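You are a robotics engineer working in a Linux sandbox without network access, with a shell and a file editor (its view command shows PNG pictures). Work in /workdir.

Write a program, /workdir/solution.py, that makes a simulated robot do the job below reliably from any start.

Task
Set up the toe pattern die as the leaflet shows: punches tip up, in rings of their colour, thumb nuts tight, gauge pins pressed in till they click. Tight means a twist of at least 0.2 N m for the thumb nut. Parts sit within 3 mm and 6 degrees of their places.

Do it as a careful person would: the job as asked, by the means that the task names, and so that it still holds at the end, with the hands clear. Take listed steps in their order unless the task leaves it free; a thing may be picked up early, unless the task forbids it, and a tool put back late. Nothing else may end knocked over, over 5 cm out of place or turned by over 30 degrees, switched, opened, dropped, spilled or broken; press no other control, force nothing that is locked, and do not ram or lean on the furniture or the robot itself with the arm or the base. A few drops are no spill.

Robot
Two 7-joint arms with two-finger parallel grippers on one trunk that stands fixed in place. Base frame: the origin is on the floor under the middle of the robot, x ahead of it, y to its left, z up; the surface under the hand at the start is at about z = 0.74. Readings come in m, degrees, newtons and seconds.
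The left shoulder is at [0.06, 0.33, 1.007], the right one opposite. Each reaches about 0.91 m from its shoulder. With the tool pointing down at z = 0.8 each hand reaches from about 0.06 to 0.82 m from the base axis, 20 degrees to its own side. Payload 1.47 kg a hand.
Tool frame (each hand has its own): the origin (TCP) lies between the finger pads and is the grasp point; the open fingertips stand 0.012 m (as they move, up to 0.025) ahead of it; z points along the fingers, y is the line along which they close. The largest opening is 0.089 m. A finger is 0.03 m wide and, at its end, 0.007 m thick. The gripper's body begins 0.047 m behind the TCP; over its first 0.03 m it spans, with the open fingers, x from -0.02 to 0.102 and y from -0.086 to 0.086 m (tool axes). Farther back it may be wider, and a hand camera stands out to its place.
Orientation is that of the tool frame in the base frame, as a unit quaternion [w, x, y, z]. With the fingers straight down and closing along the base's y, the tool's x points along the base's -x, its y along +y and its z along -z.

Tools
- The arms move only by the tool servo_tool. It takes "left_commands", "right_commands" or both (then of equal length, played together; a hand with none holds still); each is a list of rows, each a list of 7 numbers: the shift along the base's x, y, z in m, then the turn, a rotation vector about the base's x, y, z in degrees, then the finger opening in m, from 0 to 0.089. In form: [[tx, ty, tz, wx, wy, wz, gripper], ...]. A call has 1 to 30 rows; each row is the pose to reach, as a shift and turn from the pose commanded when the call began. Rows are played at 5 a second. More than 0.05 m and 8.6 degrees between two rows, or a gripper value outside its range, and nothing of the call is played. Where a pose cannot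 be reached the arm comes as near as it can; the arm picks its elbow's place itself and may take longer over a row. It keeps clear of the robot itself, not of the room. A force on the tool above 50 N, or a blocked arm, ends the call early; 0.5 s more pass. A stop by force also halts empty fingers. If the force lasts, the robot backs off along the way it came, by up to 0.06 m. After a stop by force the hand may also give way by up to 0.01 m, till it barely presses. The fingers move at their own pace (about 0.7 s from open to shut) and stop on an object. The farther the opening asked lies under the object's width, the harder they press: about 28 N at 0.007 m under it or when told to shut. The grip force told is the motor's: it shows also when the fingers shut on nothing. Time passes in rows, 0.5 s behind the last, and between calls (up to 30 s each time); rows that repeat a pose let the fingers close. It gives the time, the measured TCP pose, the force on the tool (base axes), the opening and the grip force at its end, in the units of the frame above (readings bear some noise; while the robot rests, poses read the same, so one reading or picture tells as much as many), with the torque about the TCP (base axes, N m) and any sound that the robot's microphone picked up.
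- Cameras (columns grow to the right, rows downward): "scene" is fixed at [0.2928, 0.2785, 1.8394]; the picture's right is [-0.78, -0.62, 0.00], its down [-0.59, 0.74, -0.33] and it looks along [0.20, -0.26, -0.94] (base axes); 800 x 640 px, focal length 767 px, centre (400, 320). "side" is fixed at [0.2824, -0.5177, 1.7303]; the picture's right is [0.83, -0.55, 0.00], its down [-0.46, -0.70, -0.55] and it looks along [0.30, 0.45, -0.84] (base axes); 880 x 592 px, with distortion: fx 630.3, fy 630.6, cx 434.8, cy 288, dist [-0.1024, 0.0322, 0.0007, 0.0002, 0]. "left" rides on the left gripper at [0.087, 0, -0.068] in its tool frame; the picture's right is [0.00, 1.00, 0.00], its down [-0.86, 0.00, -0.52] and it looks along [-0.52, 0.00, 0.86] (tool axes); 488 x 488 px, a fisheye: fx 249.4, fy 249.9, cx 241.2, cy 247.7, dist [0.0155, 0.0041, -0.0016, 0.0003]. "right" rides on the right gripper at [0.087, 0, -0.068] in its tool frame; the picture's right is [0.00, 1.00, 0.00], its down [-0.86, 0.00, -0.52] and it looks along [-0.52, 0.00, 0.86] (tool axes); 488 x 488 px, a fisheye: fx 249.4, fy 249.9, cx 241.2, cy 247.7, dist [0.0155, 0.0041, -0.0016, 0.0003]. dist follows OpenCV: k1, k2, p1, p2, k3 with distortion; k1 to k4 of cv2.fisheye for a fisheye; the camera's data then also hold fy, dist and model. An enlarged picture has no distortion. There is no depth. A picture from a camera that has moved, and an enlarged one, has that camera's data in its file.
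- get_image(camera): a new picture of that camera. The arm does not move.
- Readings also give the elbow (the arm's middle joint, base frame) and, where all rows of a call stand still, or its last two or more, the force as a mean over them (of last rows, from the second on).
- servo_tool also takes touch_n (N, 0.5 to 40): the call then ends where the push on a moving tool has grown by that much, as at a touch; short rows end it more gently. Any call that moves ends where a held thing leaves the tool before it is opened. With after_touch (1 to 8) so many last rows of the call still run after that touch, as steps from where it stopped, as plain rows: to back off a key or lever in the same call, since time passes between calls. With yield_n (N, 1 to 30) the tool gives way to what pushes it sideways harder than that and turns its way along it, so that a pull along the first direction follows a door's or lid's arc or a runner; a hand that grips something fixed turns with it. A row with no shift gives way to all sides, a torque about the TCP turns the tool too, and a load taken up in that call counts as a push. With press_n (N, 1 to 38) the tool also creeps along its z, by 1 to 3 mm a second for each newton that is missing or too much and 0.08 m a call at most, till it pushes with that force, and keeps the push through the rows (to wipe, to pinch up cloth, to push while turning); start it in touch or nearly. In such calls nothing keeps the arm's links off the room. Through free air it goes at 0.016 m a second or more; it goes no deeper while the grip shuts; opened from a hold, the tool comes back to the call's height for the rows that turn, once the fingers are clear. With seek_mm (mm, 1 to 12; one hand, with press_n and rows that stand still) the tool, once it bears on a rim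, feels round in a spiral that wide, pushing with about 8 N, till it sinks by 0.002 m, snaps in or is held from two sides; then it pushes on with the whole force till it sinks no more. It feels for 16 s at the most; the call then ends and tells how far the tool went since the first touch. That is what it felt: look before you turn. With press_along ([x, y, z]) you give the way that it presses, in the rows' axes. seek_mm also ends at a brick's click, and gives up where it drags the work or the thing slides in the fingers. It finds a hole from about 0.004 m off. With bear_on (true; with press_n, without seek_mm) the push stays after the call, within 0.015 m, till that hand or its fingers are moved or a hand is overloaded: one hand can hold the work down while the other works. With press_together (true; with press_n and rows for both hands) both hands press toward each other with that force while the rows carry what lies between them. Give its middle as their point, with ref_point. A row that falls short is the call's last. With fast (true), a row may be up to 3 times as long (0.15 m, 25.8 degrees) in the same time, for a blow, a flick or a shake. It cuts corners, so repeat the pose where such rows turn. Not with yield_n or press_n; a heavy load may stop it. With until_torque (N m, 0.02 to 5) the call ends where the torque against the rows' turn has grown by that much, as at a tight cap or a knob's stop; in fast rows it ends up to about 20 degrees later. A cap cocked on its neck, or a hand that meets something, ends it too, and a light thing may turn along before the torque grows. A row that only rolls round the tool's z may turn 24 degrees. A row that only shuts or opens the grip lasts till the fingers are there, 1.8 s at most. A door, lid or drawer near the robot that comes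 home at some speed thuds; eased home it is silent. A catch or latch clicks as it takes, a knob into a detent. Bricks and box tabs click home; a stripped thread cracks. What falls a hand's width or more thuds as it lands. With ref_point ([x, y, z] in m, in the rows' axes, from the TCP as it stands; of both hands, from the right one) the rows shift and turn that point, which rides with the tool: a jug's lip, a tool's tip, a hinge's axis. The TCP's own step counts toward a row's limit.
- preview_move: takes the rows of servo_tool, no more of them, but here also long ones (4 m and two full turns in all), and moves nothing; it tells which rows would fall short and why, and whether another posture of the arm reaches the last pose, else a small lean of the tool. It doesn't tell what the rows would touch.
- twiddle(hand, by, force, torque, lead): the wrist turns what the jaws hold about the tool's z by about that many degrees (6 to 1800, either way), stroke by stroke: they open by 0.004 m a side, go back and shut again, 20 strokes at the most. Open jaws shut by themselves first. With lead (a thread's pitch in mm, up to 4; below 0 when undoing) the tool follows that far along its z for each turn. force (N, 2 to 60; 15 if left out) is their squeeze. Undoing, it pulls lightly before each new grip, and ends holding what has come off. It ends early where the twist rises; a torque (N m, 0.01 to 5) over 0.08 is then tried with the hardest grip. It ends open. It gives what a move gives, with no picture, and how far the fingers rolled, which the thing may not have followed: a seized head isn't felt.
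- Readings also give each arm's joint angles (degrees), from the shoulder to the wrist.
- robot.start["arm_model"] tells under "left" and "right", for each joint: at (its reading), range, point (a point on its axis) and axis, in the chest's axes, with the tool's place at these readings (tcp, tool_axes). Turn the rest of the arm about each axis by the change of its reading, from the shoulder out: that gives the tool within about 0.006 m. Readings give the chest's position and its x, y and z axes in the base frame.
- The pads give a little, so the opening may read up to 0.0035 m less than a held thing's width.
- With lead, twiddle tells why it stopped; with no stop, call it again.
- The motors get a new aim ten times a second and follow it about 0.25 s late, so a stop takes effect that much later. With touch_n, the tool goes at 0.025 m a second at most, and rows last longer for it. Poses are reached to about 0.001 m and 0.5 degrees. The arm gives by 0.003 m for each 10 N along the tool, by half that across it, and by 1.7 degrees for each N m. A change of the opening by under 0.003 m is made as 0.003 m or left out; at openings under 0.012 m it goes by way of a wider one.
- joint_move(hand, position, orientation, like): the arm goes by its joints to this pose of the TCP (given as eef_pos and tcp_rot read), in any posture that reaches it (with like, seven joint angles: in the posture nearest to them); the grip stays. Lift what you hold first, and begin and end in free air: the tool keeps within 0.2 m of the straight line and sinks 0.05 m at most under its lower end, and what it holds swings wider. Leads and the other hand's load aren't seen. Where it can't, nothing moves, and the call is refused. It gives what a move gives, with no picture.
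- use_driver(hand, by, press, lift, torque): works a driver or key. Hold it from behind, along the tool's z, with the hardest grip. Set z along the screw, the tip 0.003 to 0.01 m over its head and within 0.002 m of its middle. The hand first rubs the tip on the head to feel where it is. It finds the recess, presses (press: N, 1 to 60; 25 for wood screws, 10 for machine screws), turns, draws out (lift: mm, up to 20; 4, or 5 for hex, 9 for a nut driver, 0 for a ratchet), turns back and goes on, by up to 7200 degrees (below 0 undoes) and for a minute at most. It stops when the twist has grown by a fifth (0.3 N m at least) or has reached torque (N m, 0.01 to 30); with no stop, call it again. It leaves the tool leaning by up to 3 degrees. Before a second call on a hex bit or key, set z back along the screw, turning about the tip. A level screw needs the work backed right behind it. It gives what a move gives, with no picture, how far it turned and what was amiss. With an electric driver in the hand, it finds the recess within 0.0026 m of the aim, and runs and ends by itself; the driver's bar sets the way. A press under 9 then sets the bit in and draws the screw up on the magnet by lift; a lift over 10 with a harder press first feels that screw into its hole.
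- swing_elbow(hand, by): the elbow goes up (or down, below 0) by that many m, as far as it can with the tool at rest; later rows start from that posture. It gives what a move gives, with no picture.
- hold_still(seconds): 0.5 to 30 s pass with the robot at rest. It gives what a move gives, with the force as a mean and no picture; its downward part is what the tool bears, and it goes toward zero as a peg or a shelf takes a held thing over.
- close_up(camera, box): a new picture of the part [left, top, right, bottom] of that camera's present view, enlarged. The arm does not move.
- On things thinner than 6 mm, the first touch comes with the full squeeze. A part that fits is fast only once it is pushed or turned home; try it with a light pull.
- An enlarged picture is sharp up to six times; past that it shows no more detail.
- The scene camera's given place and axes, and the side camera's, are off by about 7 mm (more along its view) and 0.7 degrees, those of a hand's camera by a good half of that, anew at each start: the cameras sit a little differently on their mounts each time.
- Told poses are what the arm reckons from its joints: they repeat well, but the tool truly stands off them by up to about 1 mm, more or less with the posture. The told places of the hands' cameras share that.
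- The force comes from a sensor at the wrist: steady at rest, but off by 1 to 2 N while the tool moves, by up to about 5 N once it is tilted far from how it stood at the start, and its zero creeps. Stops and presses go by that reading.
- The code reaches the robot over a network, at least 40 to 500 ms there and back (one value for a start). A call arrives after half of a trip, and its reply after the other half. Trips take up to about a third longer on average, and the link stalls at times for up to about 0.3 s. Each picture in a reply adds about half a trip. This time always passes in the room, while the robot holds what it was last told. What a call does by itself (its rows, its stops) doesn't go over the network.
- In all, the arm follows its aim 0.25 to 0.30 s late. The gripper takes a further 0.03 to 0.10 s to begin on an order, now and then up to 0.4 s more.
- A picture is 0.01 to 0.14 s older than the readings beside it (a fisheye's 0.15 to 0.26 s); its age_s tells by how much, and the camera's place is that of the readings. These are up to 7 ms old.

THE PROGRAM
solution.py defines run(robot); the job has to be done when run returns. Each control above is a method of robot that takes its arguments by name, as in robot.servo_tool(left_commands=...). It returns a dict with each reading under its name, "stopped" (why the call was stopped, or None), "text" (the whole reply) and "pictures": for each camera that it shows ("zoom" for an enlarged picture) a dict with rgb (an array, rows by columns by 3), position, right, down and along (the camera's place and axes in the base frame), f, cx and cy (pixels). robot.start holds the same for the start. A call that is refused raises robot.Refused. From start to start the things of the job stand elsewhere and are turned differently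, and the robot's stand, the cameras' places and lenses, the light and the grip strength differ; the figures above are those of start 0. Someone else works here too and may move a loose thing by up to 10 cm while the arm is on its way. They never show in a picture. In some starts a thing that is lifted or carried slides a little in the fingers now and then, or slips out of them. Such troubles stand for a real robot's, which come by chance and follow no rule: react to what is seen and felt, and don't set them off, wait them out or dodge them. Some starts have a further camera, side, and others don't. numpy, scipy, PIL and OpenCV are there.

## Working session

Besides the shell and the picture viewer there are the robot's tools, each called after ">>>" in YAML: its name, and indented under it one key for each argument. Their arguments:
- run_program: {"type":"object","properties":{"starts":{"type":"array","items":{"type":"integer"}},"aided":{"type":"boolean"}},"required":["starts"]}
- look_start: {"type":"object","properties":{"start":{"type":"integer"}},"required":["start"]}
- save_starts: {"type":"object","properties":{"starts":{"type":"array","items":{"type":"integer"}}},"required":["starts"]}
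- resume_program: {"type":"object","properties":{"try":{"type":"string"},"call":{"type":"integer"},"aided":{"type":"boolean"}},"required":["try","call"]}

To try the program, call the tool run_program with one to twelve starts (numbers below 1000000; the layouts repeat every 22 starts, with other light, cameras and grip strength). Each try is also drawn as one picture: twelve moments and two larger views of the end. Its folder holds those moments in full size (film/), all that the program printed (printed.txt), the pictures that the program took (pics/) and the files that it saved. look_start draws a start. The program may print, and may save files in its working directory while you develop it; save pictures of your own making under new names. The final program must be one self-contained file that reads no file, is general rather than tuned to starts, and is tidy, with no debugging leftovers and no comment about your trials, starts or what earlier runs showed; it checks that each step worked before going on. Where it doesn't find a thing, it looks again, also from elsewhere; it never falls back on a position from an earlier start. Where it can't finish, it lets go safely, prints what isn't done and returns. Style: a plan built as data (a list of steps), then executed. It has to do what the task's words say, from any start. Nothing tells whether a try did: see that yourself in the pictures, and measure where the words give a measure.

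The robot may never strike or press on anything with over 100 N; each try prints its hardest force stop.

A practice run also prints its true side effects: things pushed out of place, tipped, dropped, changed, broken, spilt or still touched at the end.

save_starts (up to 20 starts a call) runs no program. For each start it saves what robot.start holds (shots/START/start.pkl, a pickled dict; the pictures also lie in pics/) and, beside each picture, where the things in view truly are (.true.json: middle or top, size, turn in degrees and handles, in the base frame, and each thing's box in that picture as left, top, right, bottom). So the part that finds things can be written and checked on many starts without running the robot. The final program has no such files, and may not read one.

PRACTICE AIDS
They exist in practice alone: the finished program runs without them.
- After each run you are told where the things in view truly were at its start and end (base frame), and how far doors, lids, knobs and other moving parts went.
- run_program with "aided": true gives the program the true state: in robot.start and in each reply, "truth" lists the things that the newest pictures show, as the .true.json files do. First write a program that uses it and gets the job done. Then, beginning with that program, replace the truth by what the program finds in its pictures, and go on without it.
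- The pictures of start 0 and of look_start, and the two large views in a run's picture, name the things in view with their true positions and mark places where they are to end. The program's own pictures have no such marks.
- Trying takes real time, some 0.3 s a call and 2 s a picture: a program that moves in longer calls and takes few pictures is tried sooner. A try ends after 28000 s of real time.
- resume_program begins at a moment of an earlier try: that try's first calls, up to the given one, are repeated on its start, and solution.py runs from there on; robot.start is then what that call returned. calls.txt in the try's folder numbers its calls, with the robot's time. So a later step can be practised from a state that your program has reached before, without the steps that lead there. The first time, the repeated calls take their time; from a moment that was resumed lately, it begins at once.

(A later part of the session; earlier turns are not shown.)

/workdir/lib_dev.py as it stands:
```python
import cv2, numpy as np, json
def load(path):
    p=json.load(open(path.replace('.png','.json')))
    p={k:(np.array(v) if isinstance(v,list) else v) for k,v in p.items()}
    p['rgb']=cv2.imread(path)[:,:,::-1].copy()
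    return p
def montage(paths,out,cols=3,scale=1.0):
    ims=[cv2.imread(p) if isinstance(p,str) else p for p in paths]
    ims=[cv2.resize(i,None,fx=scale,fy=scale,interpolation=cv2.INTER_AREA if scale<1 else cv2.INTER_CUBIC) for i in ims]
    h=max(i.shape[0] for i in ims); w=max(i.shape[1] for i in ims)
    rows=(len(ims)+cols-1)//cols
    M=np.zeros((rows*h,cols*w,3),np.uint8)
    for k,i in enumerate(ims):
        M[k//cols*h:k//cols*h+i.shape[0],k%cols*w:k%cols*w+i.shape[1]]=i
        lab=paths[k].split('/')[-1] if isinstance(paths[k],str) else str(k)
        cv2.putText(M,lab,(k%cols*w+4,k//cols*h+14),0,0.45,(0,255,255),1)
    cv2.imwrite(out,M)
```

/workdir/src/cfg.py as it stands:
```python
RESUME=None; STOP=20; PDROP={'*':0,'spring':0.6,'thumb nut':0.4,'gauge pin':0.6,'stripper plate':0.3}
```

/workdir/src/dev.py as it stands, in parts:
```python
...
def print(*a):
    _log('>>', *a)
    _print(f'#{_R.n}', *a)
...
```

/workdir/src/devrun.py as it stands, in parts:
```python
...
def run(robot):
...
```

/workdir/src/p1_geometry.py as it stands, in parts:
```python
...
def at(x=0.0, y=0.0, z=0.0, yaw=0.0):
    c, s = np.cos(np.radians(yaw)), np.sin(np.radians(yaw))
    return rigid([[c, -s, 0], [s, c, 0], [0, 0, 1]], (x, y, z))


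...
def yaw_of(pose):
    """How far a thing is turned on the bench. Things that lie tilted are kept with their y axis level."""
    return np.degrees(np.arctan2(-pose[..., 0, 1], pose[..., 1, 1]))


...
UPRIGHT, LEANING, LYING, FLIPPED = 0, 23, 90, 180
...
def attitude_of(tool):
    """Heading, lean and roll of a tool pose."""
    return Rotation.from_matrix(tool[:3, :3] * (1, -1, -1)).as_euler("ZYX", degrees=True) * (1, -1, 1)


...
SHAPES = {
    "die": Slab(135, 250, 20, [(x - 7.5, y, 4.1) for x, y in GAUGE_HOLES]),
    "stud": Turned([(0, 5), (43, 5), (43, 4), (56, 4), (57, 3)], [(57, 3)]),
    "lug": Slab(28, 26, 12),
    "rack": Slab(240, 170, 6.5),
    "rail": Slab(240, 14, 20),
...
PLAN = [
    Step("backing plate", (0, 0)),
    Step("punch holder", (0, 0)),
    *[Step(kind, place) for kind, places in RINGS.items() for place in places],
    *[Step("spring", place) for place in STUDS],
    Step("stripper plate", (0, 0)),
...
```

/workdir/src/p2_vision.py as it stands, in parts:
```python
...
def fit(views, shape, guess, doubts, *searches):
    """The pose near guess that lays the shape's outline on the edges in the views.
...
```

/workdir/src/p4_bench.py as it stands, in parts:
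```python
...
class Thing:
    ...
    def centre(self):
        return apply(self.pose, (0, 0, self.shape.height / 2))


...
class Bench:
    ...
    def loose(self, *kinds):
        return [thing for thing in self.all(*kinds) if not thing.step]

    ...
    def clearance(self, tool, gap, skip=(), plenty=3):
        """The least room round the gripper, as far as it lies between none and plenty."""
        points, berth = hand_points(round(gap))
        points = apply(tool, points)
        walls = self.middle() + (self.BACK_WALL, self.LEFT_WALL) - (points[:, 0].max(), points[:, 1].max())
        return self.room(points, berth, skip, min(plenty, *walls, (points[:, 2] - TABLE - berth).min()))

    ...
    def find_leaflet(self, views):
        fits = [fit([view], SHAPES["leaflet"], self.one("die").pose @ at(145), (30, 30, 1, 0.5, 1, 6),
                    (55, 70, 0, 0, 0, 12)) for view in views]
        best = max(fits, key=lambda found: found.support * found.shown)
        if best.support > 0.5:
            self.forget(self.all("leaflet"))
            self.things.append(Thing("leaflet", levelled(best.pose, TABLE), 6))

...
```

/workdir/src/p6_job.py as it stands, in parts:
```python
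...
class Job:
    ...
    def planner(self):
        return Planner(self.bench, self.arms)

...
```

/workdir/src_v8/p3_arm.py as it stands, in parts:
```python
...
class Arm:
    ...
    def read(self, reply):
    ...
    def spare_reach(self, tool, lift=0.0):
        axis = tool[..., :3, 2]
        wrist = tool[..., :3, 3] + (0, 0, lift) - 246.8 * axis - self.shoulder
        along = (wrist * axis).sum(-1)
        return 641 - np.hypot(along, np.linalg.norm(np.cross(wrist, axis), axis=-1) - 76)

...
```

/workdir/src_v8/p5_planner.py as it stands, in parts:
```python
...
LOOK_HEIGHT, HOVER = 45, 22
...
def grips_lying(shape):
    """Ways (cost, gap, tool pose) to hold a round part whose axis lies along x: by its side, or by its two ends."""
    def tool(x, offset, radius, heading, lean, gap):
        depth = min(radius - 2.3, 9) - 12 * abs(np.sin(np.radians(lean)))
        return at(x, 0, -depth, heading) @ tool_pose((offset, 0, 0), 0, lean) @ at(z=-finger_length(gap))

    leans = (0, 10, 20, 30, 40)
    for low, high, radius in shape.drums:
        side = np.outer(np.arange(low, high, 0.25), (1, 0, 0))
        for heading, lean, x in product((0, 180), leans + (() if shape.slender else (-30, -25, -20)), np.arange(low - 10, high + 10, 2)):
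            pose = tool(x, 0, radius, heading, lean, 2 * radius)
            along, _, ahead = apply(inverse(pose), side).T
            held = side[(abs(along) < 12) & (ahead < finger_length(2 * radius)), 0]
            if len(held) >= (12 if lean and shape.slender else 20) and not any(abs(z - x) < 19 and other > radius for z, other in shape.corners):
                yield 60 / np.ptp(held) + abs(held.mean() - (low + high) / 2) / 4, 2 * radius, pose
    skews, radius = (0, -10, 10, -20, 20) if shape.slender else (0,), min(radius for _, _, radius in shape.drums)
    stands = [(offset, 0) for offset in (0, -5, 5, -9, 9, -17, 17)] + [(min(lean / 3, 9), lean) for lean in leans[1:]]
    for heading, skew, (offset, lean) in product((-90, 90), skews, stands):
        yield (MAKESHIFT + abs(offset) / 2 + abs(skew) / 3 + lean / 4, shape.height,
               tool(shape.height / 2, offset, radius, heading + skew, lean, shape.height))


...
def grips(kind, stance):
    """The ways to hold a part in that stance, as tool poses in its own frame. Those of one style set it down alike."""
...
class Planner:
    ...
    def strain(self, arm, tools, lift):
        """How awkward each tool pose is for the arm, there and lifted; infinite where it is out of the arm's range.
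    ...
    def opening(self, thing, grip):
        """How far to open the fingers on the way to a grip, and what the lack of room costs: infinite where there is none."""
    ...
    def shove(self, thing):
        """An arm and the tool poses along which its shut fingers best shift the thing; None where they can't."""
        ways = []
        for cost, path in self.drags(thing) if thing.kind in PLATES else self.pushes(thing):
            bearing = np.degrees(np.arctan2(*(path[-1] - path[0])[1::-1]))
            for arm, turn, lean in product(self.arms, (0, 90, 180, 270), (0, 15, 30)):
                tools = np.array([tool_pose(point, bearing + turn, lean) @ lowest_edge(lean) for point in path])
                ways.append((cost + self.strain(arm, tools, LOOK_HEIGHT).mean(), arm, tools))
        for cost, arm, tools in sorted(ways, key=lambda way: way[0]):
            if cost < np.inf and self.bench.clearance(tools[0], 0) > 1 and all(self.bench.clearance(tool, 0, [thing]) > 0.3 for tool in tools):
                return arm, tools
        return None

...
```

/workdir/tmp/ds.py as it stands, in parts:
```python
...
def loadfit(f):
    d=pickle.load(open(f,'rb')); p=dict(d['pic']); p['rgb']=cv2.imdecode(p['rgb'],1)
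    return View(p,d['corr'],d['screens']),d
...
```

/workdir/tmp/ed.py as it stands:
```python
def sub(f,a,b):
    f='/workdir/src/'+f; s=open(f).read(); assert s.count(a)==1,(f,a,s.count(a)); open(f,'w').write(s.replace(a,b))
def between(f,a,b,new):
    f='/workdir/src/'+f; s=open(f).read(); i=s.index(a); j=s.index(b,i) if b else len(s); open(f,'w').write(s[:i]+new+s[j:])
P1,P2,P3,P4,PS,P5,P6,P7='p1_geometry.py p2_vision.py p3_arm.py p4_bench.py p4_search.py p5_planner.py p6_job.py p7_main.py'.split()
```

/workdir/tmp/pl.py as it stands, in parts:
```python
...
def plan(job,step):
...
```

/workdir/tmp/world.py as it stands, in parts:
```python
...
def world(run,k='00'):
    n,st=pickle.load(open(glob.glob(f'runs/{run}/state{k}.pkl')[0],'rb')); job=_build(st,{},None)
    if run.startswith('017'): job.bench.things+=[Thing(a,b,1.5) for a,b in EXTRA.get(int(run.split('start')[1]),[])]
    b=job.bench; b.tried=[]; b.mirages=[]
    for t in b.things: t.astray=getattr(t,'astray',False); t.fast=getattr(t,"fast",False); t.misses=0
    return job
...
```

View /workdir/tmp/a.png

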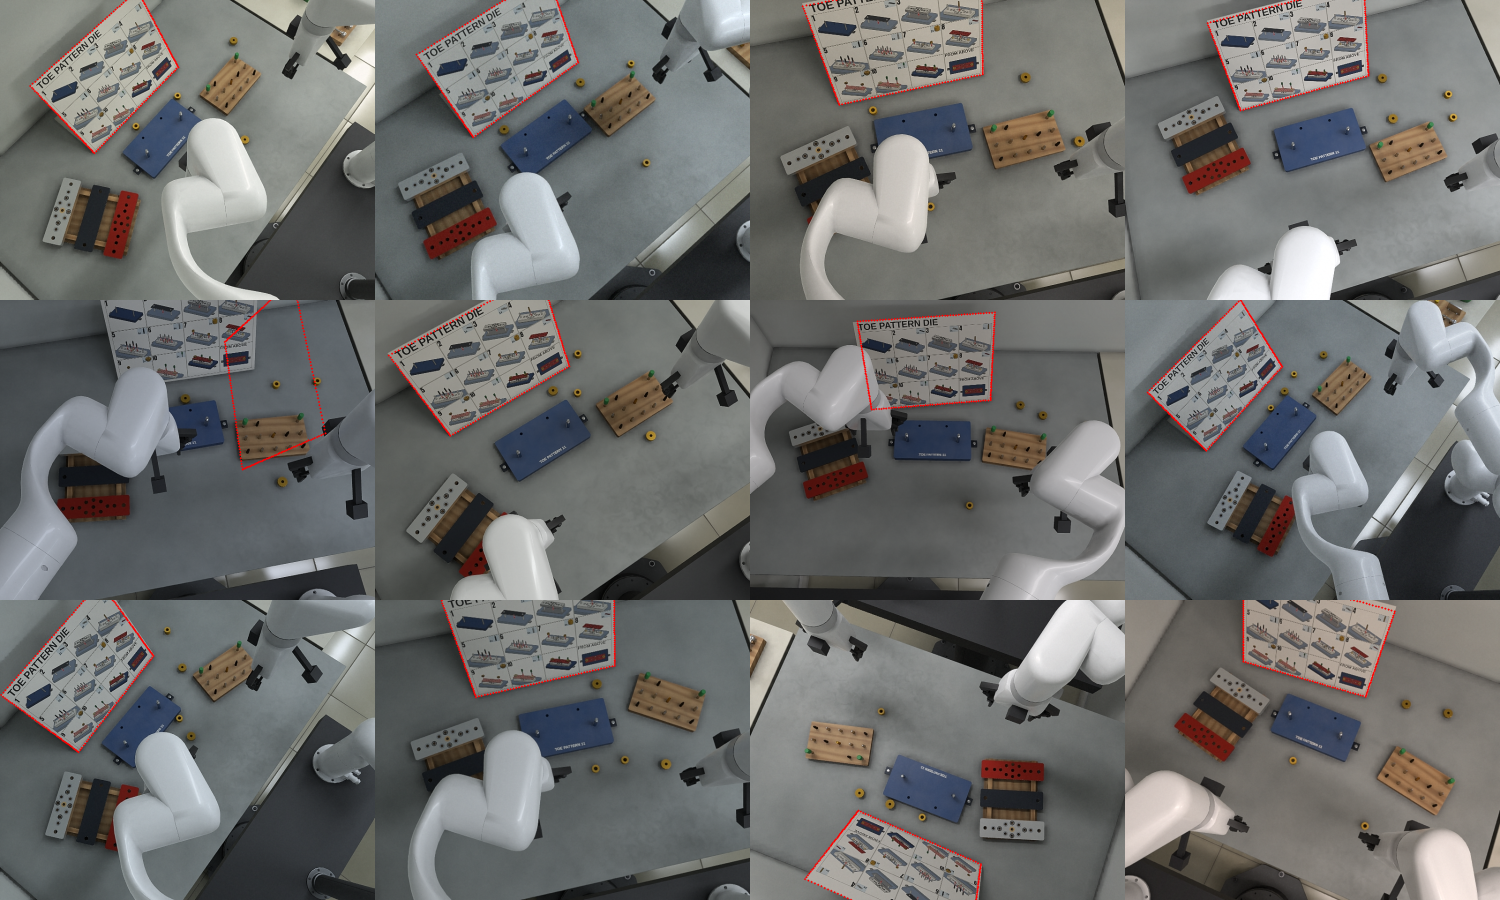

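```bash
cd /workdir && cat > tmp/t.py <<'E'
exec(open('tmp/ds.py').read())
from multiprocessing import Pool
import os,time
def one(run):
    by={}
    for f in sorted(glob.glob(run+'/f*_leaflet.pkl')): by.setdefault(os.path.basename(f)[1:5],[]).append(f)
    out=[]
    for fs in list(by.values())[:3]:
        L=[loadfit(f) for f in fs]; views=[v for v,_ in L]; g=L[0][1]['guess']@at(-145)
        F=[fit(views,SHAPES['leaflet'],g@at(135,y),(30,30,1,.5,1,6),(55,50,0,0,0,12)) for y in (-90,0,90)]
        f=max(F,key=lambda f:f.support)
        out.append(f"{(f.pose[:2,3]-g[:2,3]).round().astype(int)} {yaw_of(f.pose):.0f} {f.support:.2f}/{f.shown}")
    return int(run.split('start')[1])%22,' | '.join(out)
if __name__=='__main__':
    with Pool(2) as p: X=p.map(one,sorted(glob.glob('runs/03[2-8]*')))
    X.sort()
    for a,b in zip(X[::2],X[1::2]): print(f'{a[0]:2} {a[1]}'.ljust(85),b[0],b[1])
E
export OMP_NUM_THREADS=1; time python3 tmp/t.py
```

```text
 0 [140 -29] -2 0.64/165 | [167 -30] -3 0.40/186                                      1 [149 -39] 0 0.92/144 | [149 -39] 0 0.89/177
 2 [140   2] 0 0.69/161 | [140   2] 0 0.71/161 | [140   3] 1 0.74/192                 2 [144   3] 2 0.69/162
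 3 [163   0] -0 0.89/138 | [163   0] -1 0.85/139 | [164   0] -0 0.95/139              4 [161 -58] -0 0.71/150
 4 [162 -58] -1 0.83/154                                                              4 [165 -58] -0 0.82/156 | [162 -58] -1 0.91/186 | [164 -58] -1 0.76/156
 5 [160  12] -1 0.91/137                                                              5 [161  12] -1 0.76/136 | [161  12] -1 0.77/137
 5 [162  13] -1 0.97/140 | [161  13] -0 0.85/175 | [168  14] -1 0.90/161              6 [135  11] 5 0.96/161 | [135  11] 6 0.91/161
 6 [135  12] 5 0.65/162 | [135  13] 6 0.70/194                                        6 [137  11] 5 0.88/158
 7 [164   0] 0 0.98/136 | [165   1] 0 0.98/137 | [165   1] 0 0.96/135                 7 [166   1] 0 0.89/140
 8 [120 -20] 2 0.74/167 | [121 -20] 2 0.70/170 | [120 -19] 4 0.64/199                 8 [125 -20] 2 0.75/164
 9 [157  24] 2 0.72/151 | [157  24] 1 0.99/174 | [157  24] 1 0.76/152                 9 [159  26] 1 0.62/154 | [159  27] 1 0.61/153
10 [155  31] -2 0.68/141 | [153  32] -3 0.67/141                                      10 [158  34] -2 0.83/136 | [157  34] -1 0.80/135 | [154  35] -3 0.71/170
11 [137  98] 4 0.98/117 | [137  98] 4 0.97/115 | [138  98] 4 0.97/116                 11 [141  99] 5 0.73/114 | [141  99] 5 0.73/117
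11 [141 100] 6 0.64/120                                                               12 [149 -74] -4 0.87/145 | [146 -72] -4 0.98/150 | [148 -74] -4 0.88/145
13 [163   1] 0 0.80/153                                                               14 [92  8] -2 0.67/175
14 [93  8] -1 0.94/172 | [93  8] -1 0.78/173 | [109  10] -0 0.47/201                  15 [164  20] -1 0.83/137
16 [161  -2] -0 0.68/135                                                              17 [141 -11] 3 0.88/127
18 [153  42] 3 0.71/139                                                               19 [148  -1] -1 0.66/141 | [147  -1] -1 0.68/142 | [149   0] 1 0.58/139
19 [151   0] -1 0.80/142 | [152   0] -0 0.86/139 | [151   1] 0 0.77/173               20 [121  70] -2 0.74/162
real	0m10.606s
user	0m17.848s
sys	0m1.537s
```

```bash
cd /workdir && cat > tmp/e.py <<'E'
exec(open('/workdir/tmp/ed.py').read())
between(P4,'''        fits = [fit([view], SHAPES["leaflet"]''','''        if best.support > 0.5:''','''        fits = [fit(views, SHAPES["leaflet"], self.one("die").pose @ at(135, y), (30, 30, 1, 0.5, 1, 6), (55, 50, 0, 0, 0, 12))
                for y in (-90, 0, 90)]
        best = max(fits, key=lambda found: found.support)
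''')
sub(P5,'''            for arm, turn, lean in product(self.arms, (0, 90, 180, 270), (0, 15, 30)):''','''            for arm, turn, lean in product(self.arms, (0, 90, 180, 270), (0, 15, 30, 48)):''')
sub(P5,'''    leans = (0, 10, 20, 30, 40)
''','''    leans = (0, 10, 20, 30, 40, 50)
''')
E
python3 tmp/e.py; cat > tmp/t.py <<'E'
exec(open('tmp/pl.py').read().split('def one')[0])
job=world('038_start2057','f694'); b=job.bench; t=b.loose('gauge pin')[-1]; P=job.planner()
b.one('leaflet').pose=at(724+139,39+99,740,5)
print(t.pose[:3,3].round(),t.centre.round(),yaw_of(t.pose),b.one('leaflet').pose[:3,3].round(),yaw_of(b.one('leaflet').pose))
arm=job.arms[1]
G=grips('gauge pin',LYING); T=t.pose@np.array([g.tool for g in G]); s=P.strain(arm,T,LOOK_HEIGHT); print(len(G),np.isfinite(s).sum(),arm.spare_reach(T).max())
for k in np.argsort(-arm.spare_reach(T))[:6]: print(np.round(attitude_of(T[k])),round(arm.spare_reach(T[k]),1),round(s[k],1),G[k].gap,P.opening(t,G[k]), b.clearance(T[k],G[k].gap,[t]))
sh=P.shove(t); print(sh and (sh[0].side,[x[:3,3].round() for x in sh[1]],attitude_of(sh[1][0])))
print(plan(job,PLAN[19]))
E
python3 tmp/t.py
```

```text
[876. -67. 742.] [881. -97. 745.] -80.30597464633588 [863. 138. 740.] 5.0
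436 5 15.24034962693554
[25. 49. -8.] 15.2 13.7 63.0 (None, inf) -0.507425481700011
[16. 50. -8.] 14.5 14.0 63.0 (None, inf) -0.6026033471450774
[35. 48. -7.] 13.0 13.7 63.0 (None, inf) -0.31316363425355576
[ 6. 51. -8.] 10.2 15.3 63.0 (None, inf) -0.5958052993094043
[-4. 51. -8.] 1.1 20.3 63.0 (None, inf) -0.4872378934367134
[24. 39. -6.] -0.8 inf 63.0 (None, inf) -0.18052370600355516
None
['NONE']
```

```bash
cd /workdir && cat > tmp/e.py <<'E'
exec(open('/workdir/tmp/ed.py').read())
sub(P5,'(0, 90, 180, 270), (0, 15, 30, 48)):','(0, 90, 180, 270), (0, 15, 30)):')
sub(P5,'leans = (0, 10, 20, 30, 40, 50)','leans = (0, 10, 20, 30, 40)')
E
python3 tmp/e.py; echo "RESUME=None; STOP=20; PDROP={'*':0}" > src/cfg.py && ./build.sh src/dev.py src/devrun.py src/cfg.py
```

```text
(no output)
```

>>> run_program:
  starts: [3003,3004,3005,3006,3007,3008,3009,3010,3011,3012,3013,3014]

```text
start 3003: the program ran to its end; ended at 1245 s after 516 calls; force stops 0; side effects: none; picture: runs/039_start3003/film.png
truly, at the start (base frame, m): backing plate middle [0.648, 0.322, 0.762], turned -102.0 degrees; punch holder middle [0.736, 0.303, 0.769], turned -102.0 degrees; stripper plate middle [0.56, 0.34, 0.763], turned -102.0 degrees; large punch middle [0.687, -0.299, 0.765], turned -100.0 degrees; medium punch middle [0.662, -0.213, 0.765], turned -100.0 degrees; medium punch middle [0.68, -0.339, 0.765], turned -100.0 degrees; medium punch middle [0.733, -0.267, 0.765], turned -100.0 degrees; medium punch middle [0.633, -0.371, 0.765], turned -100.0 degrees; small punch middle [0.655, -0.253, 0.765], turned -100.0 degrees; small punch middle [0.647, -0.292, 0.765], turned -100.0 degrees; small punch middle [0.64, -0.331, 0.765], turned -100.0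 degrees; small punch middle [0.701, -0.221, 0.765], turned -100.0 degrees; small punch middle [0.694, -0.26, 0.765], turned -100.0 degrees; small punch middle [0.672, -0.378, 0.765], turned -100.0 degrees; urethane spring middle [0.599, 0.062, 0.748], turned 146.0 degrees; urethane spring middle [0.502, -0.207, 0.748], turned 93.0 degrees
truly, at the end (base frame, m): backing plate middle [0.717, 0.039, 0.762], turned -90.0 degrees; punch holder middle [0.717, 0.04, 0.773], turned -90.0 degrees; stripper plate middle [0.717, 0.04, 0.801], turned -90.0 degrees; large punch middle [0.717, 0.04, 0.784], turned -74.0 degrees; medium punch middle [0.698, 0.04, 0.784], turned -90.0 degrees; medium punch middle [0.717, 0.077, 0.784], turned -75.0 degrees; medium punch middle [0.716, 0.001, 0.784], turned -89.0 degrees; medium punch middle [0.736, 0.04, 0.784], turned -75.0 degrees; small punch middle [0.731, 0.06, 0.784], turned -74.0 degrees; small punch middle [0.717, 0.097, 0.784], turned -23.0 degrees; small punch middle [0.716, -0.017, 0.784], turned -81.0 degrees; small punch middle [0.703, 0.02, 0.784], turned -67.0 degrees; small punch middle [0.703, 0.06, 0.784], turned -57.0 degrees; small punch middle [0.731, 0.02, 0.784], turned -33.0 degrees; urethane spring middle [0.717, 0.122, 0.79], turned 101.0 degrees; urethane spring middle [0.717, -0.042, 0.79], turned 123.0 degrees
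#169 Setback: the medium punch slipped out of the fingers
#183 found medium punch [725.0, -132.0, 760.0] tilt 0
#516 DONE t=1245

start 3004: the program ran to its end; ended at 1090 s after 477 calls; force stops 0; side effects: none; picture: runs/039_start3004/film.png
truly, at the start (base frame, m): backing plate middle [0.571, 0.179, 0.762], turned -67.0 degrees; punch holder middle [0.653, 0.215, 0.769], turned -67.0 degrees; stripper plate middle [0.488, 0.143, 0.763], turned -67.0 degrees; large punch middle [0.539, -0.374, 0.765], turned -124.0 degrees; medium punch middle [0.55, -0.286, 0.765], turned -124.0 degrees; medium punch middle [0.517, -0.408, 0.765], turned -124.0 degrees; medium punch middle [0.595, -0.363, 0.765], turned -124.0 degrees; medium punch middle [0.462, -0.419, 0.765], turned -124.0 degrees; small punch middle [0.528, -0.319, 0.765], turned -124.0 degrees; small punch middle [0.506, -0.352, 0.765], turned -124.0 degrees; small punch middle [0.484, -0.386, 0.765], turned -124.0 degrees; small punch middle [0.583, -0.308, 0.765], turned -124.0 degrees; small punch middle [0.561, -0.341, 0.765], turned -124.0 degrees; small punch middle [0.495, -0.441, 0.765], turned -124.0 degrees; urethane spring middle [0.7, -0.312, 0.748], turned 25.0 degrees; urethane spring middle [0.81, -0.401, 0.748], turned -14.0 degrees
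truly, at the end (base frame, m): backing plate middle [0.667, -0.06, 0.762], turned -90.0 degrees; punch holder middle [0.668, -0.06, 0.773], turned -90.0 degrees; stripper plate middle [0.667, -0.059, 0.801], turned -90.0 degrees; large punch middle [0.667, -0.06, 0.784], turned -94.0 degrees; medium punch middle [0.667, -0.022, 0.784], turned -105.0 degrees; medium punch middle [0.649, -0.06, 0.784], turned -105.0 degrees; medium punch middle [0.668, -0.098, 0.784], turned -120.0 degrees; medium punch middle [0.687, -0.06, 0.784], turned -75.0 degrees; small punch middle [0.682, -0.08, 0.784], turned -45.0 degrees; small punch middle [0.667, -0.117, 0.784], turned 10.0 degrees; small punch middle [0.668, -0.003, 0.784], turned -30.0 degrees; small punch middle [0.654, -0.079, 0.784], turned -16.0 degrees; small punch middle [0.653, -0.04, 0.784], turned -61.0 degrees; small punch middle [0.681, -0.04, 0.784], turned 0.0 degrees; urethane spring middle [0.667, 0.021, 0.79], turned 84.0 degrees; urethane spring middle [0.667, -0.142, 0.79], turned -60.0 degrees
#211 Setback: the small punch slipped out of the fingers
#224 found small punch [611.0, -201.0, 760.0] tilt 0
#477 DONE t=1090

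start 3005: the program ran to its end; ended at 1255 s after 534 calls; force stops 0; side effects: none; picture: runs/039_start3005/film.png
truly, at the start (base frame, m): backing plate middle [0.688, 0.43, 0.762], turned -94.0 degrees; punch holder middle [0.778, 0.424, 0.769], turned -94.0 degrees; stripper plate middle [0.598, 0.437, 0.763], turned -94.0 degrees; large punch middle [0.488, -0.185, 0.765], turned -91.0 degrees; medium punch middle [0.449, -0.104, 0.765], turned -91.0 degrees; medium punch middle [0.487, -0.225, 0.765], turned -91.0 degrees; medium punch middle [0.528, -0.145, 0.765], turned -91.0 degrees; medium punch middle [0.447, -0.264, 0.765], turned -91.0 degrees; small punch middle [0.448, -0.144, 0.765], turned -91.0 degrees; small punch middle [0.448, -0.184, 0.765], turned -91.0 degrees; small punch middle [0.447, -0.224, 0.765], turned -91.0 degrees; small punch middle [0.489, -0.105, 0.765], turned -91.0 degrees; small punch middle [0.488, -0.145, 0.765], turned -91.0 degrees; small punch middle [0.487, -0.265, 0.765], turned -91.0 degrees; urethane spring middle [0.534, 0.079, 0.748], turned 7.0 degrees; urethane spring middle [0.751, -0.236, 0.748], turned -13.0 degrees
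truly, at the end (base frame, m): backing plate middle [0.617, 0.09, 0.762], turned -90.0 degrees; punch holder middle [0.617, 0.09, 0.773], turned -90.0 degrees; stripper plate middle [0.617, 0.09, 0.801], turned -90.0 degrees; large punch middle [0.617, 0.09, 0.784], turned -75.0 degrees; medium punch middle [0.616, 0.128, 0.784], turned -45.0 degrees; medium punch middle [0.598, 0.089, 0.784], turned -75.0 degrees; medium punch middle [0.617, 0.051, 0.784], turned -74.0 degrees; medium punch middle [0.636, 0.089, 0.784], turned -74.0 degrees; small punch middle [0.63, 0.11, 0.784], turned -65.0 degrees; small punch middle [0.631, 0.07, 0.784], turned 1.0 degrees; small punch middle [0.617, 0.032, 0.784], turned -14.0 degrees; small punch middle [0.617, 0.147, 0.784], turned -90.0 degrees; small punch middle [0.603, 0.07, 0.784], turned -16.0 degrees; small punch middle [0.603, 0.109, 0.784], turned -29.0 degrees; urethane spring middle [0.617, 0.171, 0.79], turned -39.0 degrees; urethane spring middle [0.617, 0.008, 0.79], turned 33.0 degrees
#254 Setback: the hand has no room to set the small punch down
#534 DONE t=1255

start 3006: the program ran to its end; ended at 1330 s after 468 calls; force stops 0; side effects: none; picture: runs/039_start3006/film.png
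truly, at the start (base frame, m): backing plate middle [0.527, 0.37, 0.762], turned -121.0 degrees; punch holder middle [0.604, 0.324, 0.769], turned -121.0 degrees; stripper plate middle [0.449, 0.416, 0.763], turned -121.0 degrees; large punch middle [0.492, -0.271, 0.765], turned -90.0 degrees; medium punch middle [0.452, -0.192, 0.765], turned -90.0 degrees; medium punch middle [0.493, -0.311, 0.765], turned -90.0 degrees; medium punch middle [0.532, -0.231, 0.765], turned -90.0 degrees; medium punch middle [0.453, -0.352, 0.765], turned -90.0 degrees; small punch middle [0.452, -0.232, 0.765], turned -90.0 degrees; small punch middle [0.452, -0.272, 0.765], turned -90.0 degrees; small punch middle [0.453, -0.312, 0.765], turned -90.0 degrees; small punch middle [0.492, -0.191, 0.765], turned -90.0 degrees; small punch middle [0.492, -0.231, 0.765], turned -90.0 degrees; small punch middle [0.493, -0.351, 0.765], turned -90.0 degrees; urethane spring middle [0.484, 0.047, 0.748], turned -148.0 degrees; urethane spring middle [0.406, -0.092, 0.748], turned -158.0 degrees
truly, at the end (base frame, m): backing plate middle [0.617, 0.039, 0.762], turned -90.0 degrees; punch holder middle [0.618, 0.04, 0.773], turned -90.0 degrees; stripper plate middle [0.617, 0.039, 0.801], turned -90.0 degrees; large punch middle [0.618, 0.04, 0.784], turned -60.0 degrees; medium punch middle [0.599, 0.04, 0.784], turned -74.0 degrees; medium punch middle [0.617, 0.078, 0.784], turned -60.0 degrees; medium punch middle [0.618, 0.002, 0.784], turned -75.0 degrees; medium punch middle [0.637, 0.04, 0.784], turned -60.0 degrees; small punch middle [0.618, -0.017, 0.784], turned 165.0 degrees; small punch middle [0.632, 0.061, 0.784], turned 1.0 degrees; small punch middle [0.618,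 0.097, 0.784], turned 0.0 degrees; small punch middle [0.604, 0.02, 0.784], turned 0.0 degrees; small punch middle [0.604, 0.06, 0.784], turned -29.0 degrees; small punch middle [0.632, 0.02, 0.784], turned -15.0 degrees; urethane spring middle [0.617, 0.121, 0.79], turned 167.0 degrees; urethane spring middle [0.618, -0.042, 0.79], turned -128.0 degrees
#468 DONE t=1330

start 3007: the program ran to its end; ended at 1456 s after 573 calls; force stops 0; side effects: none; picture: runs/039_start3007/film.png
truly, at the start (base frame, m): backing plate middle [0.646, 0.291, 0.762], turned -82.0 degrees; punch holder middle [0.735, 0.303, 0.769], turned -82.0 degrees; stripper plate middle [0.557, 0.279, 0.763], turned -82.0 degrees; large punch middle [0.582, -0.321, 0.765], turned -77.0 degrees; medium punch middle [0.525, -0.252, 0.765], turned -77.0 degrees; medium punch middle [0.592, -0.36, 0.765], turned -77.0 degrees; medium punch middle [0.612, -0.273, 0.765], turned -77.0 degrees; medium punch middle [0.562, -0.408, 0.765], turned -77.0 degrees; small punch middle [0.534, -0.291, 0.765], turned -77.0 degrees; small punch middle [0.543, -0.33, 0.765], turned -77.0 degrees; small punch middle [0.553, -0.369, 0.765], turned -77.0 degrees; small punch middle [0.564, -0.243, 0.765], turned -77.0 degrees; small punch middle [0.573, -0.282, 0.765], turned -77.0 degrees; small punch middle [0.601, -0.399, 0.765], turned -77.0 degrees; urethane spring middle [0.927, -0.384, 0.748], turned 128.0 degrees; urethane spring middle [0.756, -0.124, 0.748], turned -179.0 degrees
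truly, at the end (base frame, m): backing plate middle [0.668, -0.011, 0.762], turned -90.0 degrees; punch holder middle [0.667, -0.01, 0.773], turned -90.0 degrees; stripper plate middle [0.667, -0.01, 0.801], turned -90.0 degrees; large punch middle [0.667, -0.01, 0.784], turned -49.0 degrees; medium punch middle [0.686, -0.01, 0.784], turned -75.0 degrees; medium punch middle [0.649, -0.01, 0.784], turned -45.0 degrees; medium punch middle [0.667, -0.049, 0.784], turned -46.0 degrees; medium punch middle [0.667, 0.027, 0.784], turned -46.0 degrees; small punch middle [0.668, -0.068, 0.784], turned -165.0 degrees; small punch middle [0.667, 0.047, 0.784], turned 14.0 degrees; small punch middle [0.681, 0.01, 0.784], turned -45.0 degrees; small punch middle [0.681, -0.03, 0.784], turned -15.0 degrees; small punch middle [0.653, 0.01, 0.784], turned -16.0 degrees; small punch middle [0.653, -0.031, 0.784], turned 28.0 degrees; urethane spring middle [0.667, -0.092, 0.79], turned -145.0 degrees; urethane spring middle [0.667, 0.072, 0.79], turned -134.0 degrees
#313 Setback: the spring slipped out of the fingers
#327 found spring [896.0, -355.0, 749.0] tilt 0
#379 Setback: the thumb nut slipped out of the fingers
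#392 found thumb nut [725.0, -169.0, 749.0] tilt 0
#418 Setback: the thumb nut is not where it should be
#445 found thumb nut [490.0, -11.0, 754.0] tilt 90
#573 DONE t=1456

start 3008: the program ran to its end; ended at 1329 s after 497 calls; force stops 0; side effects: none; picture: runs/039_start3008/film.png
truly, at the start (base frame, m): backing plate middle [0.669, 0.2, 0.762], turned -78.0 degrees; punch holder middle [0.757, 0.219, 0.769], turned -78.0 degrees; stripper plate middle [0.581, 0.181, 0.763], turned -78.0 degrees; large punch middle [0.53, -0.419, 0.765], turned -109.0 degrees; medium punch middle [0.517, -0.33, 0.765], turned -109.0 degrees; medium punch middle [0.517, -0.456, 0.765], turned -109.0 degrees; medium punch middle [0.58, -0.393, 0.765], turned -109.0 degrees; medium punch middle [0.466, -0.482, 0.765], turned -109.0 degrees; small punch middle [0.504, -0.368, 0.765], turned -109.0 degrees; small punch middle [0.492, -0.406, 0.765], turned -109.0 degrees; small punch middle [0.479, -0.444, 0.765], turned -109.0 degrees; small punch middle [0.555, -0.343, 0.765], turned -109.0 degrees; small punch middle [0.542, -0.381, 0.765], turned -109.0 degrees; small punch middle [0.504, -0.494, 0.765], turned -109.0 degrees; urethane spring middle [0.779, -0.117, 0.748], turned -31.0 degrees; urethane spring middle [0.717, -0.611, 0.748], turned 141.0 degrees
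truly, at the end (base frame, m): backing plate middle [0.667, -0.11, 0.762], turned -90.0 degrees; punch holder middle [0.666, -0.111, 0.773], turned -90.0 degrees; stripper plate middle [0.667, -0.11, 0.801], turned -90.0 degrees; large punch middle [0.667, -0.111, 0.784], turned -89.0 degrees; medium punch middle [0.647, -0.111, 0.784], turned -89.0 degrees; medium punch middle [0.666, -0.073, 0.784], turned -60.0 degrees; medium punch middle [0.666, -0.149, 0.784], turned -87.0 degrees; medium punch middle [0.686, -0.11, 0.784], turned -75.0 degrees; small punch middle [0.666, -0.168, 0.784], turned -14.0 degrees; small punch middle [0.681, -0.09, 0.784], turned 0.0 degrees; small punch middle [0.667, -0.054, 0.784], turned 0.0 degrees; small punch middle [0.653, -0.13, 0.784], turned 1.0 degrees; small punch middle [0.653, -0.09, 0.784], turned -28.0 degrees; small punch middle [0.681, -0.131, 0.784], turned -30.0 degrees; urethane spring middle [0.667, -0.192, 0.79], turned 30.0 degrees; urethane spring middle [0.667, -0.028, 0.79], turned -129.0 degrees
#371 Setback: the fingers missed the thumb nut
#385 found thumb nut [590.0, -529.0, 748.0] tilt 2
#497 DONE t=1328

start 3009: the program ran to its end; ended at 1478 s after 639 calls; force stops 0; side effects: none; picture: runs/039_start3009/film.png
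truly, at the start (base frame, m): backing plate middle [0.639, 0.312, 0.762], turned -86.0 degrees; punch holder middle [0.729, 0.318, 0.769], turned -86.0 degrees; stripper plate middle [0.55, 0.306, 0.763], turned -86.0 degrees; large punch middle [0.708, -0.317, 0.765], turned -80.0 degrees; medium punch middle [0.655, -0.245, 0.765], turned -80.0 degrees; medium punch middle [0.715, -0.356, 0.765], turned -80.0 degrees; medium punch middle [0.741, -0.271, 0.765], turned -80.0 degrees; medium punch middle [0.682, -0.402, 0.765], turned -80.0 degrees; small punch middle [0.662, -0.284, 0.765], turned -80.0 degrees; small punch middle [0.669, -0.323, 0.765], turned -80.0 degrees; small punch middle [0.675, -0.363, 0.765], turned -80.0 degrees; small punch middle [0.695, -0.238, 0.765], turned -80.0 degrees; small punch middle [0.701, -0.277, 0.765], turned -80.0 degrees; small punch middle [0.721, -0.396, 0.765], turned -80.0 degrees; urethane spring middle [0.815, 0.018, 0.748], turned -14.0 degrees; urethane spring middle [0.826, -0.315, 0.748], turned 56.0 degrees
truly, at the end (base frame, m): backing plate middle [0.717, -0.011, 0.762], turned -90.0 degrees; punch holder middle [0.717, -0.011, 0.773], turned -90.0 degrees; stripper plate middle [0.717, -0.01, 0.801], turned -90.0 degrees; large punch middle [0.717, -0.01, 0.784], turned -47.0 degrees; medium punch middle [0.736, -0.011, 0.784], turned -35.0 degrees; medium punch middle [0.717, 0.027, 0.784], turned -129.0 degrees; medium punch middle [0.717, -0.048, 0.784], turned -60.0 degrees; medium punch middle [0.698, -0.011, 0.784], turned -60.0 degrees; small punch middle [0.717, -0.067, 0.784], turned 180.0 degrees; small punch middle [0.731, -0.031, 0.784], turned 10.0 degrees; small punch middle [0.717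, 0.047, 0.784], turned -5.0 degrees; small punch middle [0.731, 0.009, 0.784], turned -60.0 degrees; small punch middle [0.703, -0.031, 0.784], turned -60.0 degrees; small punch middle [0.703, 0.009, 0.784], turned -16.0 degrees; urethane spring middle [0.717, -0.092, 0.79], turned -60.0 degrees; urethane spring middle [0.717, 0.072, 0.79], turned 100.0 degrees
#151 Setback: the medium punch slipped out of the fingers
#164 found medium punch [655.0, -190.0, 744.0] tilt 90
#287 Setback: something is in the way of the small punch
#350 Setback: the small punch slipped out of the fingers
#364 found small punch [679.0, -298.0, 762.0] tilt 90
#501 Setback: the thumb nut slipped out of the fingers
#516 found thumb nut [618.0, -155.0, 748.0] tilt 1
#639 DONE t=1478

start 3010: the program ran to its end; ended at 1339 s after 469 calls; force stops 0; side effects: none; picture: runs/039_start3010/film.png
truly, at the start (base frame, m): backing plate middle [0.638, 0.319, 0.762], turned -63.0 degrees; punch holder middle [0.719, 0.359, 0.769], turned -63.0 degrees; stripper plate middle [0.558, 0.279, 0.763], turned -63.0 degrees; large punch middle [0.598, -0.281, 0.765], turned -91.0 degrees; medium punch middle [0.559, -0.2, 0.765], turned -91.0 degrees; medium punch middle [0.597, -0.321, 0.765], turned -91.0 degrees; medium punch middle [0.639, -0.242, 0.765], turned -91.0 degrees; medium punch middle [0.557, -0.36, 0.765], turned -91.0 degrees; small punch middle [0.559, -0.24, 0.765], turned -91.0 degrees; small punch middle [0.558, -0.28, 0.765], turned -91.0 degrees; small punch middle [0.557, -0.32, 0.765], turned -91.0 degrees; small punch middle [0.599, -0.201, 0.765], turned -91.0 degrees; small punch middle [0.599, -0.241, 0.765], turned -91.0 degrees; small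 punch middle [0.597, -0.361, 0.765], turned -91.0 degrees; urethane spring middle [0.557, 0.02, 0.748], turned 12.0 degrees; urethane spring middle [0.497, -0.081, 0.748], turned -163.0 degrees
truly, at the end (base frame, m): backing plate middle [0.667, 0.039, 0.762], turned -90.0 degrees; punch holder middle [0.667, 0.039, 0.773], turned -90.0 degrees; stripper plate middle [0.667, 0.04, 0.801], turned -90.0 degrees; large punch middle [0.667, 0.04, 0.784], turned -59.0 degrees; medium punch middle [0.648, 0.039, 0.784], turned -89.0 degrees; medium punch middle [0.667, 0.078, 0.784], turned -60.0 degrees; medium punch middle [0.667, 0.001, 0.784], turned -73.0 degrees; medium punch middle [0.686, 0.04, 0.784], turned -60.0 degrees; small punch middle [0.667, -0.018, 0.784], turned -14.0 degrees; small punch middle [0.681, 0.059, 0.784], turned -61.0 degrees; small punch middle [0.667, 0.097, 0.784], turned -1.0 degrees; small punch middle [0.653, 0.06, 0.784], turned -45.0 degrees; small punch middle [0.653, 0.02, 0.784], turned 1.0 degrees; small punch middle [0.681, 0.02, 0.784], turned -15.0 degrees; urethane spring middle [0.667, 0.121, 0.79], turned -17.0 degrees; urethane spring middle [0.668, -0.042, 0.79], turned -133.0 degrees
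#469 DONE t=1339

start 3011: the program ran to its end; ended at 1216 s after 472 calls; force stops 0; side effects: none; picture: runs/039_start3011/film.png
truly, at the start (base frame, m): backing plate middle [0.668, 0.263, 0.762], turned -96.0 degrees; punch holder middle [0.757, 0.253, 0.769], turned -96.0 degrees; stripper plate middle [0.578, 0.273, 0.763], turned -96.0 degrees; large punch middle [0.581, -0.362, 0.765], turned -84.0 degrees; medium punch middle [0.534, -0.286, 0.765], turned -84.0 degrees; medium punch middle [0.585, -0.402, 0.765], turned -84.0 degrees; medium punch middle [0.617, -0.318, 0.765], turned -84.0 degrees; medium punch middle [0.549, -0.445, 0.765], turned -84.0 degrees; small punch middle [0.538, -0.326, 0.765], turned -84.0 degrees; small punch middle [0.541, -0.366, 0.765], turned -84.0 degrees; small punch middle [0.545, -0.406, 0.765], turned -84.0 degrees; small punch middle [0.574, -0.282, 0.765], turned -84.0 degrees; small punch middle [0.577, -0.322, 0.765], turned -84.0 degrees; small punch middle [0.589, -0.442, 0.765], turned -84.0 degrees; urethane spring middle [0.584, -0.069, 0.748], turned -158.0 degrees; urethane spring middle [0.802, -0.527, 0.748], turned 179.0 degrees
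truly, at the end (base frame, m): backing plate middle [0.667, -0.06, 0.762], turned -90.0 degrees; punch holder middle [0.667, -0.06, 0.773], turned -90.0 degrees; stripper plate middle [0.667, -0.06, 0.801], turned -90.0 degrees; large punch middle [0.668, -0.06, 0.784], turned -46.0 degrees; medium punch middle [0.686, -0.06, 0.784], turned -60.0 degrees; medium punch middle [0.668, -0.022, 0.784], turned -46.0 degrees; medium punch middle [0.667, -0.098, 0.784], turned -83.0 degrees; medium punch middle [0.649, -0.06, 0.784], turned -60.0 degrees; small punch middle [0.668, -0.118, 0.784], turned 0.0 degrees; small punch middle [0.682, -0.041, 0.784], turned 28.0 degrees; small punch middle [0.668, -0.003, 0.784], turned 15.0 degrees; small punch middle [0.682, -0.08, 0.784], turned -15.0 degrees; small punch middle [0.653, -0.041, 0.784], turned -15.0 degrees; small punch middle [0.653, -0.08, 0.784], turned 30.0 degrees; urethane spring middle [0.666, 0.022, 0.79], turned 157.0 degrees; urethane spring middle [0.667, -0.142, 0.79], turned 150.0 degrees
#472 DONE t=1216

start 3012: the program ran to its end; ended at 1200 s after 490 calls; force stops 0; side effects: none; picture: runs/039_start3012/film.png
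truly, at the start (base frame, m): backing plate middle [0.567, 0.324, 0.762], turned -63.0 degrees; punch holder middle [0.647, 0.365, 0.769], turned -63.0 degrees; stripper plate middle [0.487, 0.283, 0.763], turned -63.0 degrees; large punch middle [0.454, -0.246, 0.765], turned -118.0 degrees; medium punch middle [0.456, -0.157, 0.765], turned -118.0 degrees; medium punch middle [0.435, -0.281, 0.765], turned -118.0 degrees; medium punch middle [0.508, -0.23, 0.765], turned -118.0 degrees; medium punch middle [0.381, -0.298, 0.765], turned -118.0 degrees; small punch middle [0.437, -0.192, 0.765], turned -118.0 degrees; small punch middle [0.419, -0.227, 0.765], turned -118.0 degrees; small punch middle [0.4, -0.262, 0.765], turned -118.0 degrees; small punch middle [0.492, -0.176, 0.765], turned -118.0 degrees; small punch middle [0.473, -0.211, 0.765], turned -118.0 degrees; small punch middle [0.416, -0.317, 0.765], turned -118.0 degrees; urethane spring middle [0.804, -0.275, 0.748], turned -67.0 degrees; urethane spring middle [0.526, 0.003, 0.748], turned -150.0 degrees
truly, at the end (base frame, m): backing plate middle [0.617, -0.01, 0.762], turned -90.0 degrees; punch holder middle [0.617, -0.01, 0.773], turned -90.0 degrees; stripper plate middle [0.617, -0.01, 0.801], turned -90.0 degrees; large punch middle [0.616, -0.01, 0.784], turned -105.0 degrees; medium punch middle [0.617, 0.027, 0.784], turned -105.0 degrees; medium punch middle [0.597, -0.01, 0.784], turned -106.0 degrees; medium punch middle [0.616, -0.049, 0.784], turned -105.0 degrees; medium punch middle [0.636, -0.01, 0.784], turned -105.0 degrees; small punch middle [0.631, -0.031, 0.784], turned -75.0 degrees; small punch middle [0.631, 0.01, 0.784], turned -30.0 degrees; small punch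 middle [0.617, -0.068, 0.784], turned -45.0 degrees; small punch middle [0.603, -0.03, 0.784], turned -30.0 degrees; small punch middle [0.603, 0.009, 0.784], turned -172.0 degrees; small punch middle [0.617, 0.046, 0.784], turned -30.0 degrees; urethane spring middle [0.617, -0.093, 0.79], turned 23.0 degrees; urethane spring middle [0.617, 0.071, 0.79], turned 179.0 degrees
#362 Setback: the thumb nut is not where it should be
#375 found thumb nut [590.0, -580.0, 748.0] tilt 0
#490 DONE t=1200

start 3013: the program ran to its end; ended at 1176 s after 481 calls; force stops 0; side effects: none; picture: runs/039_start3013/film.png
truly, at the start (base frame, m): backing plate middle [0.724, 0.317, 0.762], turned -88.0 degrees; punch holder middle [0.813, 0.32, 0.769], turned -88.0 degrees; stripper plate middle [0.634, 0.314, 0.763], turned -88.0 degrees; large punch middle [0.491, -0.314, 0.765], turned -97.0 degrees; medium punch middle [0.462, -0.229, 0.765], turned -97.0 degrees; medium punch middle [0.486, -0.353, 0.765], turned -97.0 degrees; medium punch middle [0.536, -0.279, 0.765], turned -97.0 degrees; medium punch middle [0.442, -0.388, 0.765], turned -97.0 degrees; small punch middle [0.457, -0.269, 0.765], turned -97.0 degrees; small punch middle [0.452, -0.309, 0.765], turned -97.0 degrees; small punch middle [0.447, -0.348, 0.765], turned -97.0 degrees; small punch middle [0.501, -0.234, 0.765], turned -97.0 degrees; small punch middle [0.496, -0.274, 0.765], turned -97.0 degrees; small punch middle [0.481, -0.393, 0.765], turned -97.0 degrees; urethane spring middle [0.882, -0.335, 0.748], turned 46.0 degrees; urethane spring middle [0.622, -0.375, 0.748], turned -170.0 degrees
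truly, at the end (base frame, m): backing plate middle [0.617, -0.01, 0.762], turned -90.0 degrees; punch holder middle [0.617, -0.01, 0.773], turned -90.0 degrees; stripper plate middle [0.617, -0.01, 0.801], turned -90.0 degrees; large punch middle [0.617, -0.01, 0.784], turned -77.0 degrees; medium punch middle [0.599, -0.009, 0.784], turned -75.0 degrees; medium punch middle [0.618, 0.029, 0.784], turned -60.0 degrees; medium punch middle [0.618, -0.047, 0.784], turned -75.0 degrees; medium punch middle [0.637, -0.01, 0.784], turned -75.0 degrees; small punch middle [0.618, 0.047, 0.784], turned -15.0 degrees; small punch middle [0.631, 0.011, 0.784], turned 1.0 degrees; small punch middle [0.618, -0.067, 0.784], turned 180.0 degrees; small punch middle [0.604, -0.03, 0.784], turned 0.0 degrees; small punch middle [0.603, 0.011, 0.784], turned -30.0 degrees; small punch middle [0.632, -0.03, 0.784], turned -15.0 degrees; urethane spring middle [0.617, -0.092, 0.79], turned 136.0 degrees; urethane spring middle [0.617, 0.072, 0.79], turned -109.0 degrees
#481 DONE t=1176

start 3014: the program ran to its end; ended at 1185 s after 510 calls; force stops 0; side effects: none; picture: runs/039_start3014/film.png
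truly, at the start (base frame, m): backing plate middle [0.619, 0.324, 0.762], turned -63.0 degrees; punch holder middle [0.699, 0.365, 0.769], turned -63.0 degrees; stripper plate middle [0.539, 0.283, 0.763], turned -63.0 degrees; large punch middle [0.57, -0.307, 0.765], turned -90.0 degrees; medium punch middle [0.53, -0.227, 0.765], turned -90.0 degrees; medium punch middle [0.57, -0.347, 0.765], turned -90.0 degrees; medium punch middle [0.61, -0.267, 0.765], turned -90.0 degrees; medium punch middle [0.53, -0.387, 0.765], turned -90.0 degrees; small punch middle [0.53, -0.267, 0.765], turned -90.0 degrees; small punch middle [0.53, -0.307, 0.765], turned -90.0 degrees; small punch middle [0.53, -0.347, 0.765], turned -90.0 degrees; small punch middle [0.57, -0.227, 0.765], turned -90.0 degrees; small punch middle [0.57, -0.267, 0.765], turned -90.0 degrees; small punch middle [0.57, -0.387, 0.765], turned -90.0 degrees; urethane spring middle [0.72, 0.017, 0.748], turned 61.0 degrees; urethane spring middle [0.685, -0.157, 0.748], turned 120.0 degrees
truly, at the end (base frame, m): backing plate middle [0.617, -0.01, 0.762], turned -90.0 degrees; punch holder middle [0.617, -0.01, 0.773], turned -90.0 degrees; stripper plate middle [0.617, -0.01, 0.801], turned -90.0 degrees; large punch middle [0.617, -0.01, 0.784], turned -60.0 degrees; medium punch middle [0.635, -0.01, 0.784], turned 4.0 degrees; medium punch middle [0.617, 0.028, 0.784], turned -60.0 degrees; medium punch middle [0.617, -0.048, 0.784], turned -60.0 degrees; medium punch middle [0.597, -0.01, 0.784], turned -60.0 degrees; small punch middle [0.631, 0.01, 0.784], turned 15.0 degrees; small punch middle [0.617, 0.047, 0.784], turned 166.0 degrees; small punch middle [0.617, -0.067, 0.784],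 turned 0.0 degrees; small punch middle [0.631, -0.03, 0.784], turned -29.0 degrees; small punch middle [0.603, -0.03, 0.784], turned 15.0 degrees; small punch middle [0.603, 0.01, 0.784], turned -15.0 degrees; urethane spring middle [0.617, -0.093, 0.79], turned 62.0 degrees; urethane spring middle [0.617, 0.072, 0.79], turned 90.0 degrees
#113 Setback: the medium punch slipped out of the fingers
#127 found medium punch [553.0, -158.0, 744.0] tilt 90
#409 Setback: the thumb nut slipped out of the fingers
#423 found thumb nut [666.0, -431.0, 749.0] tilt 1
#510 DONE t=1185
```

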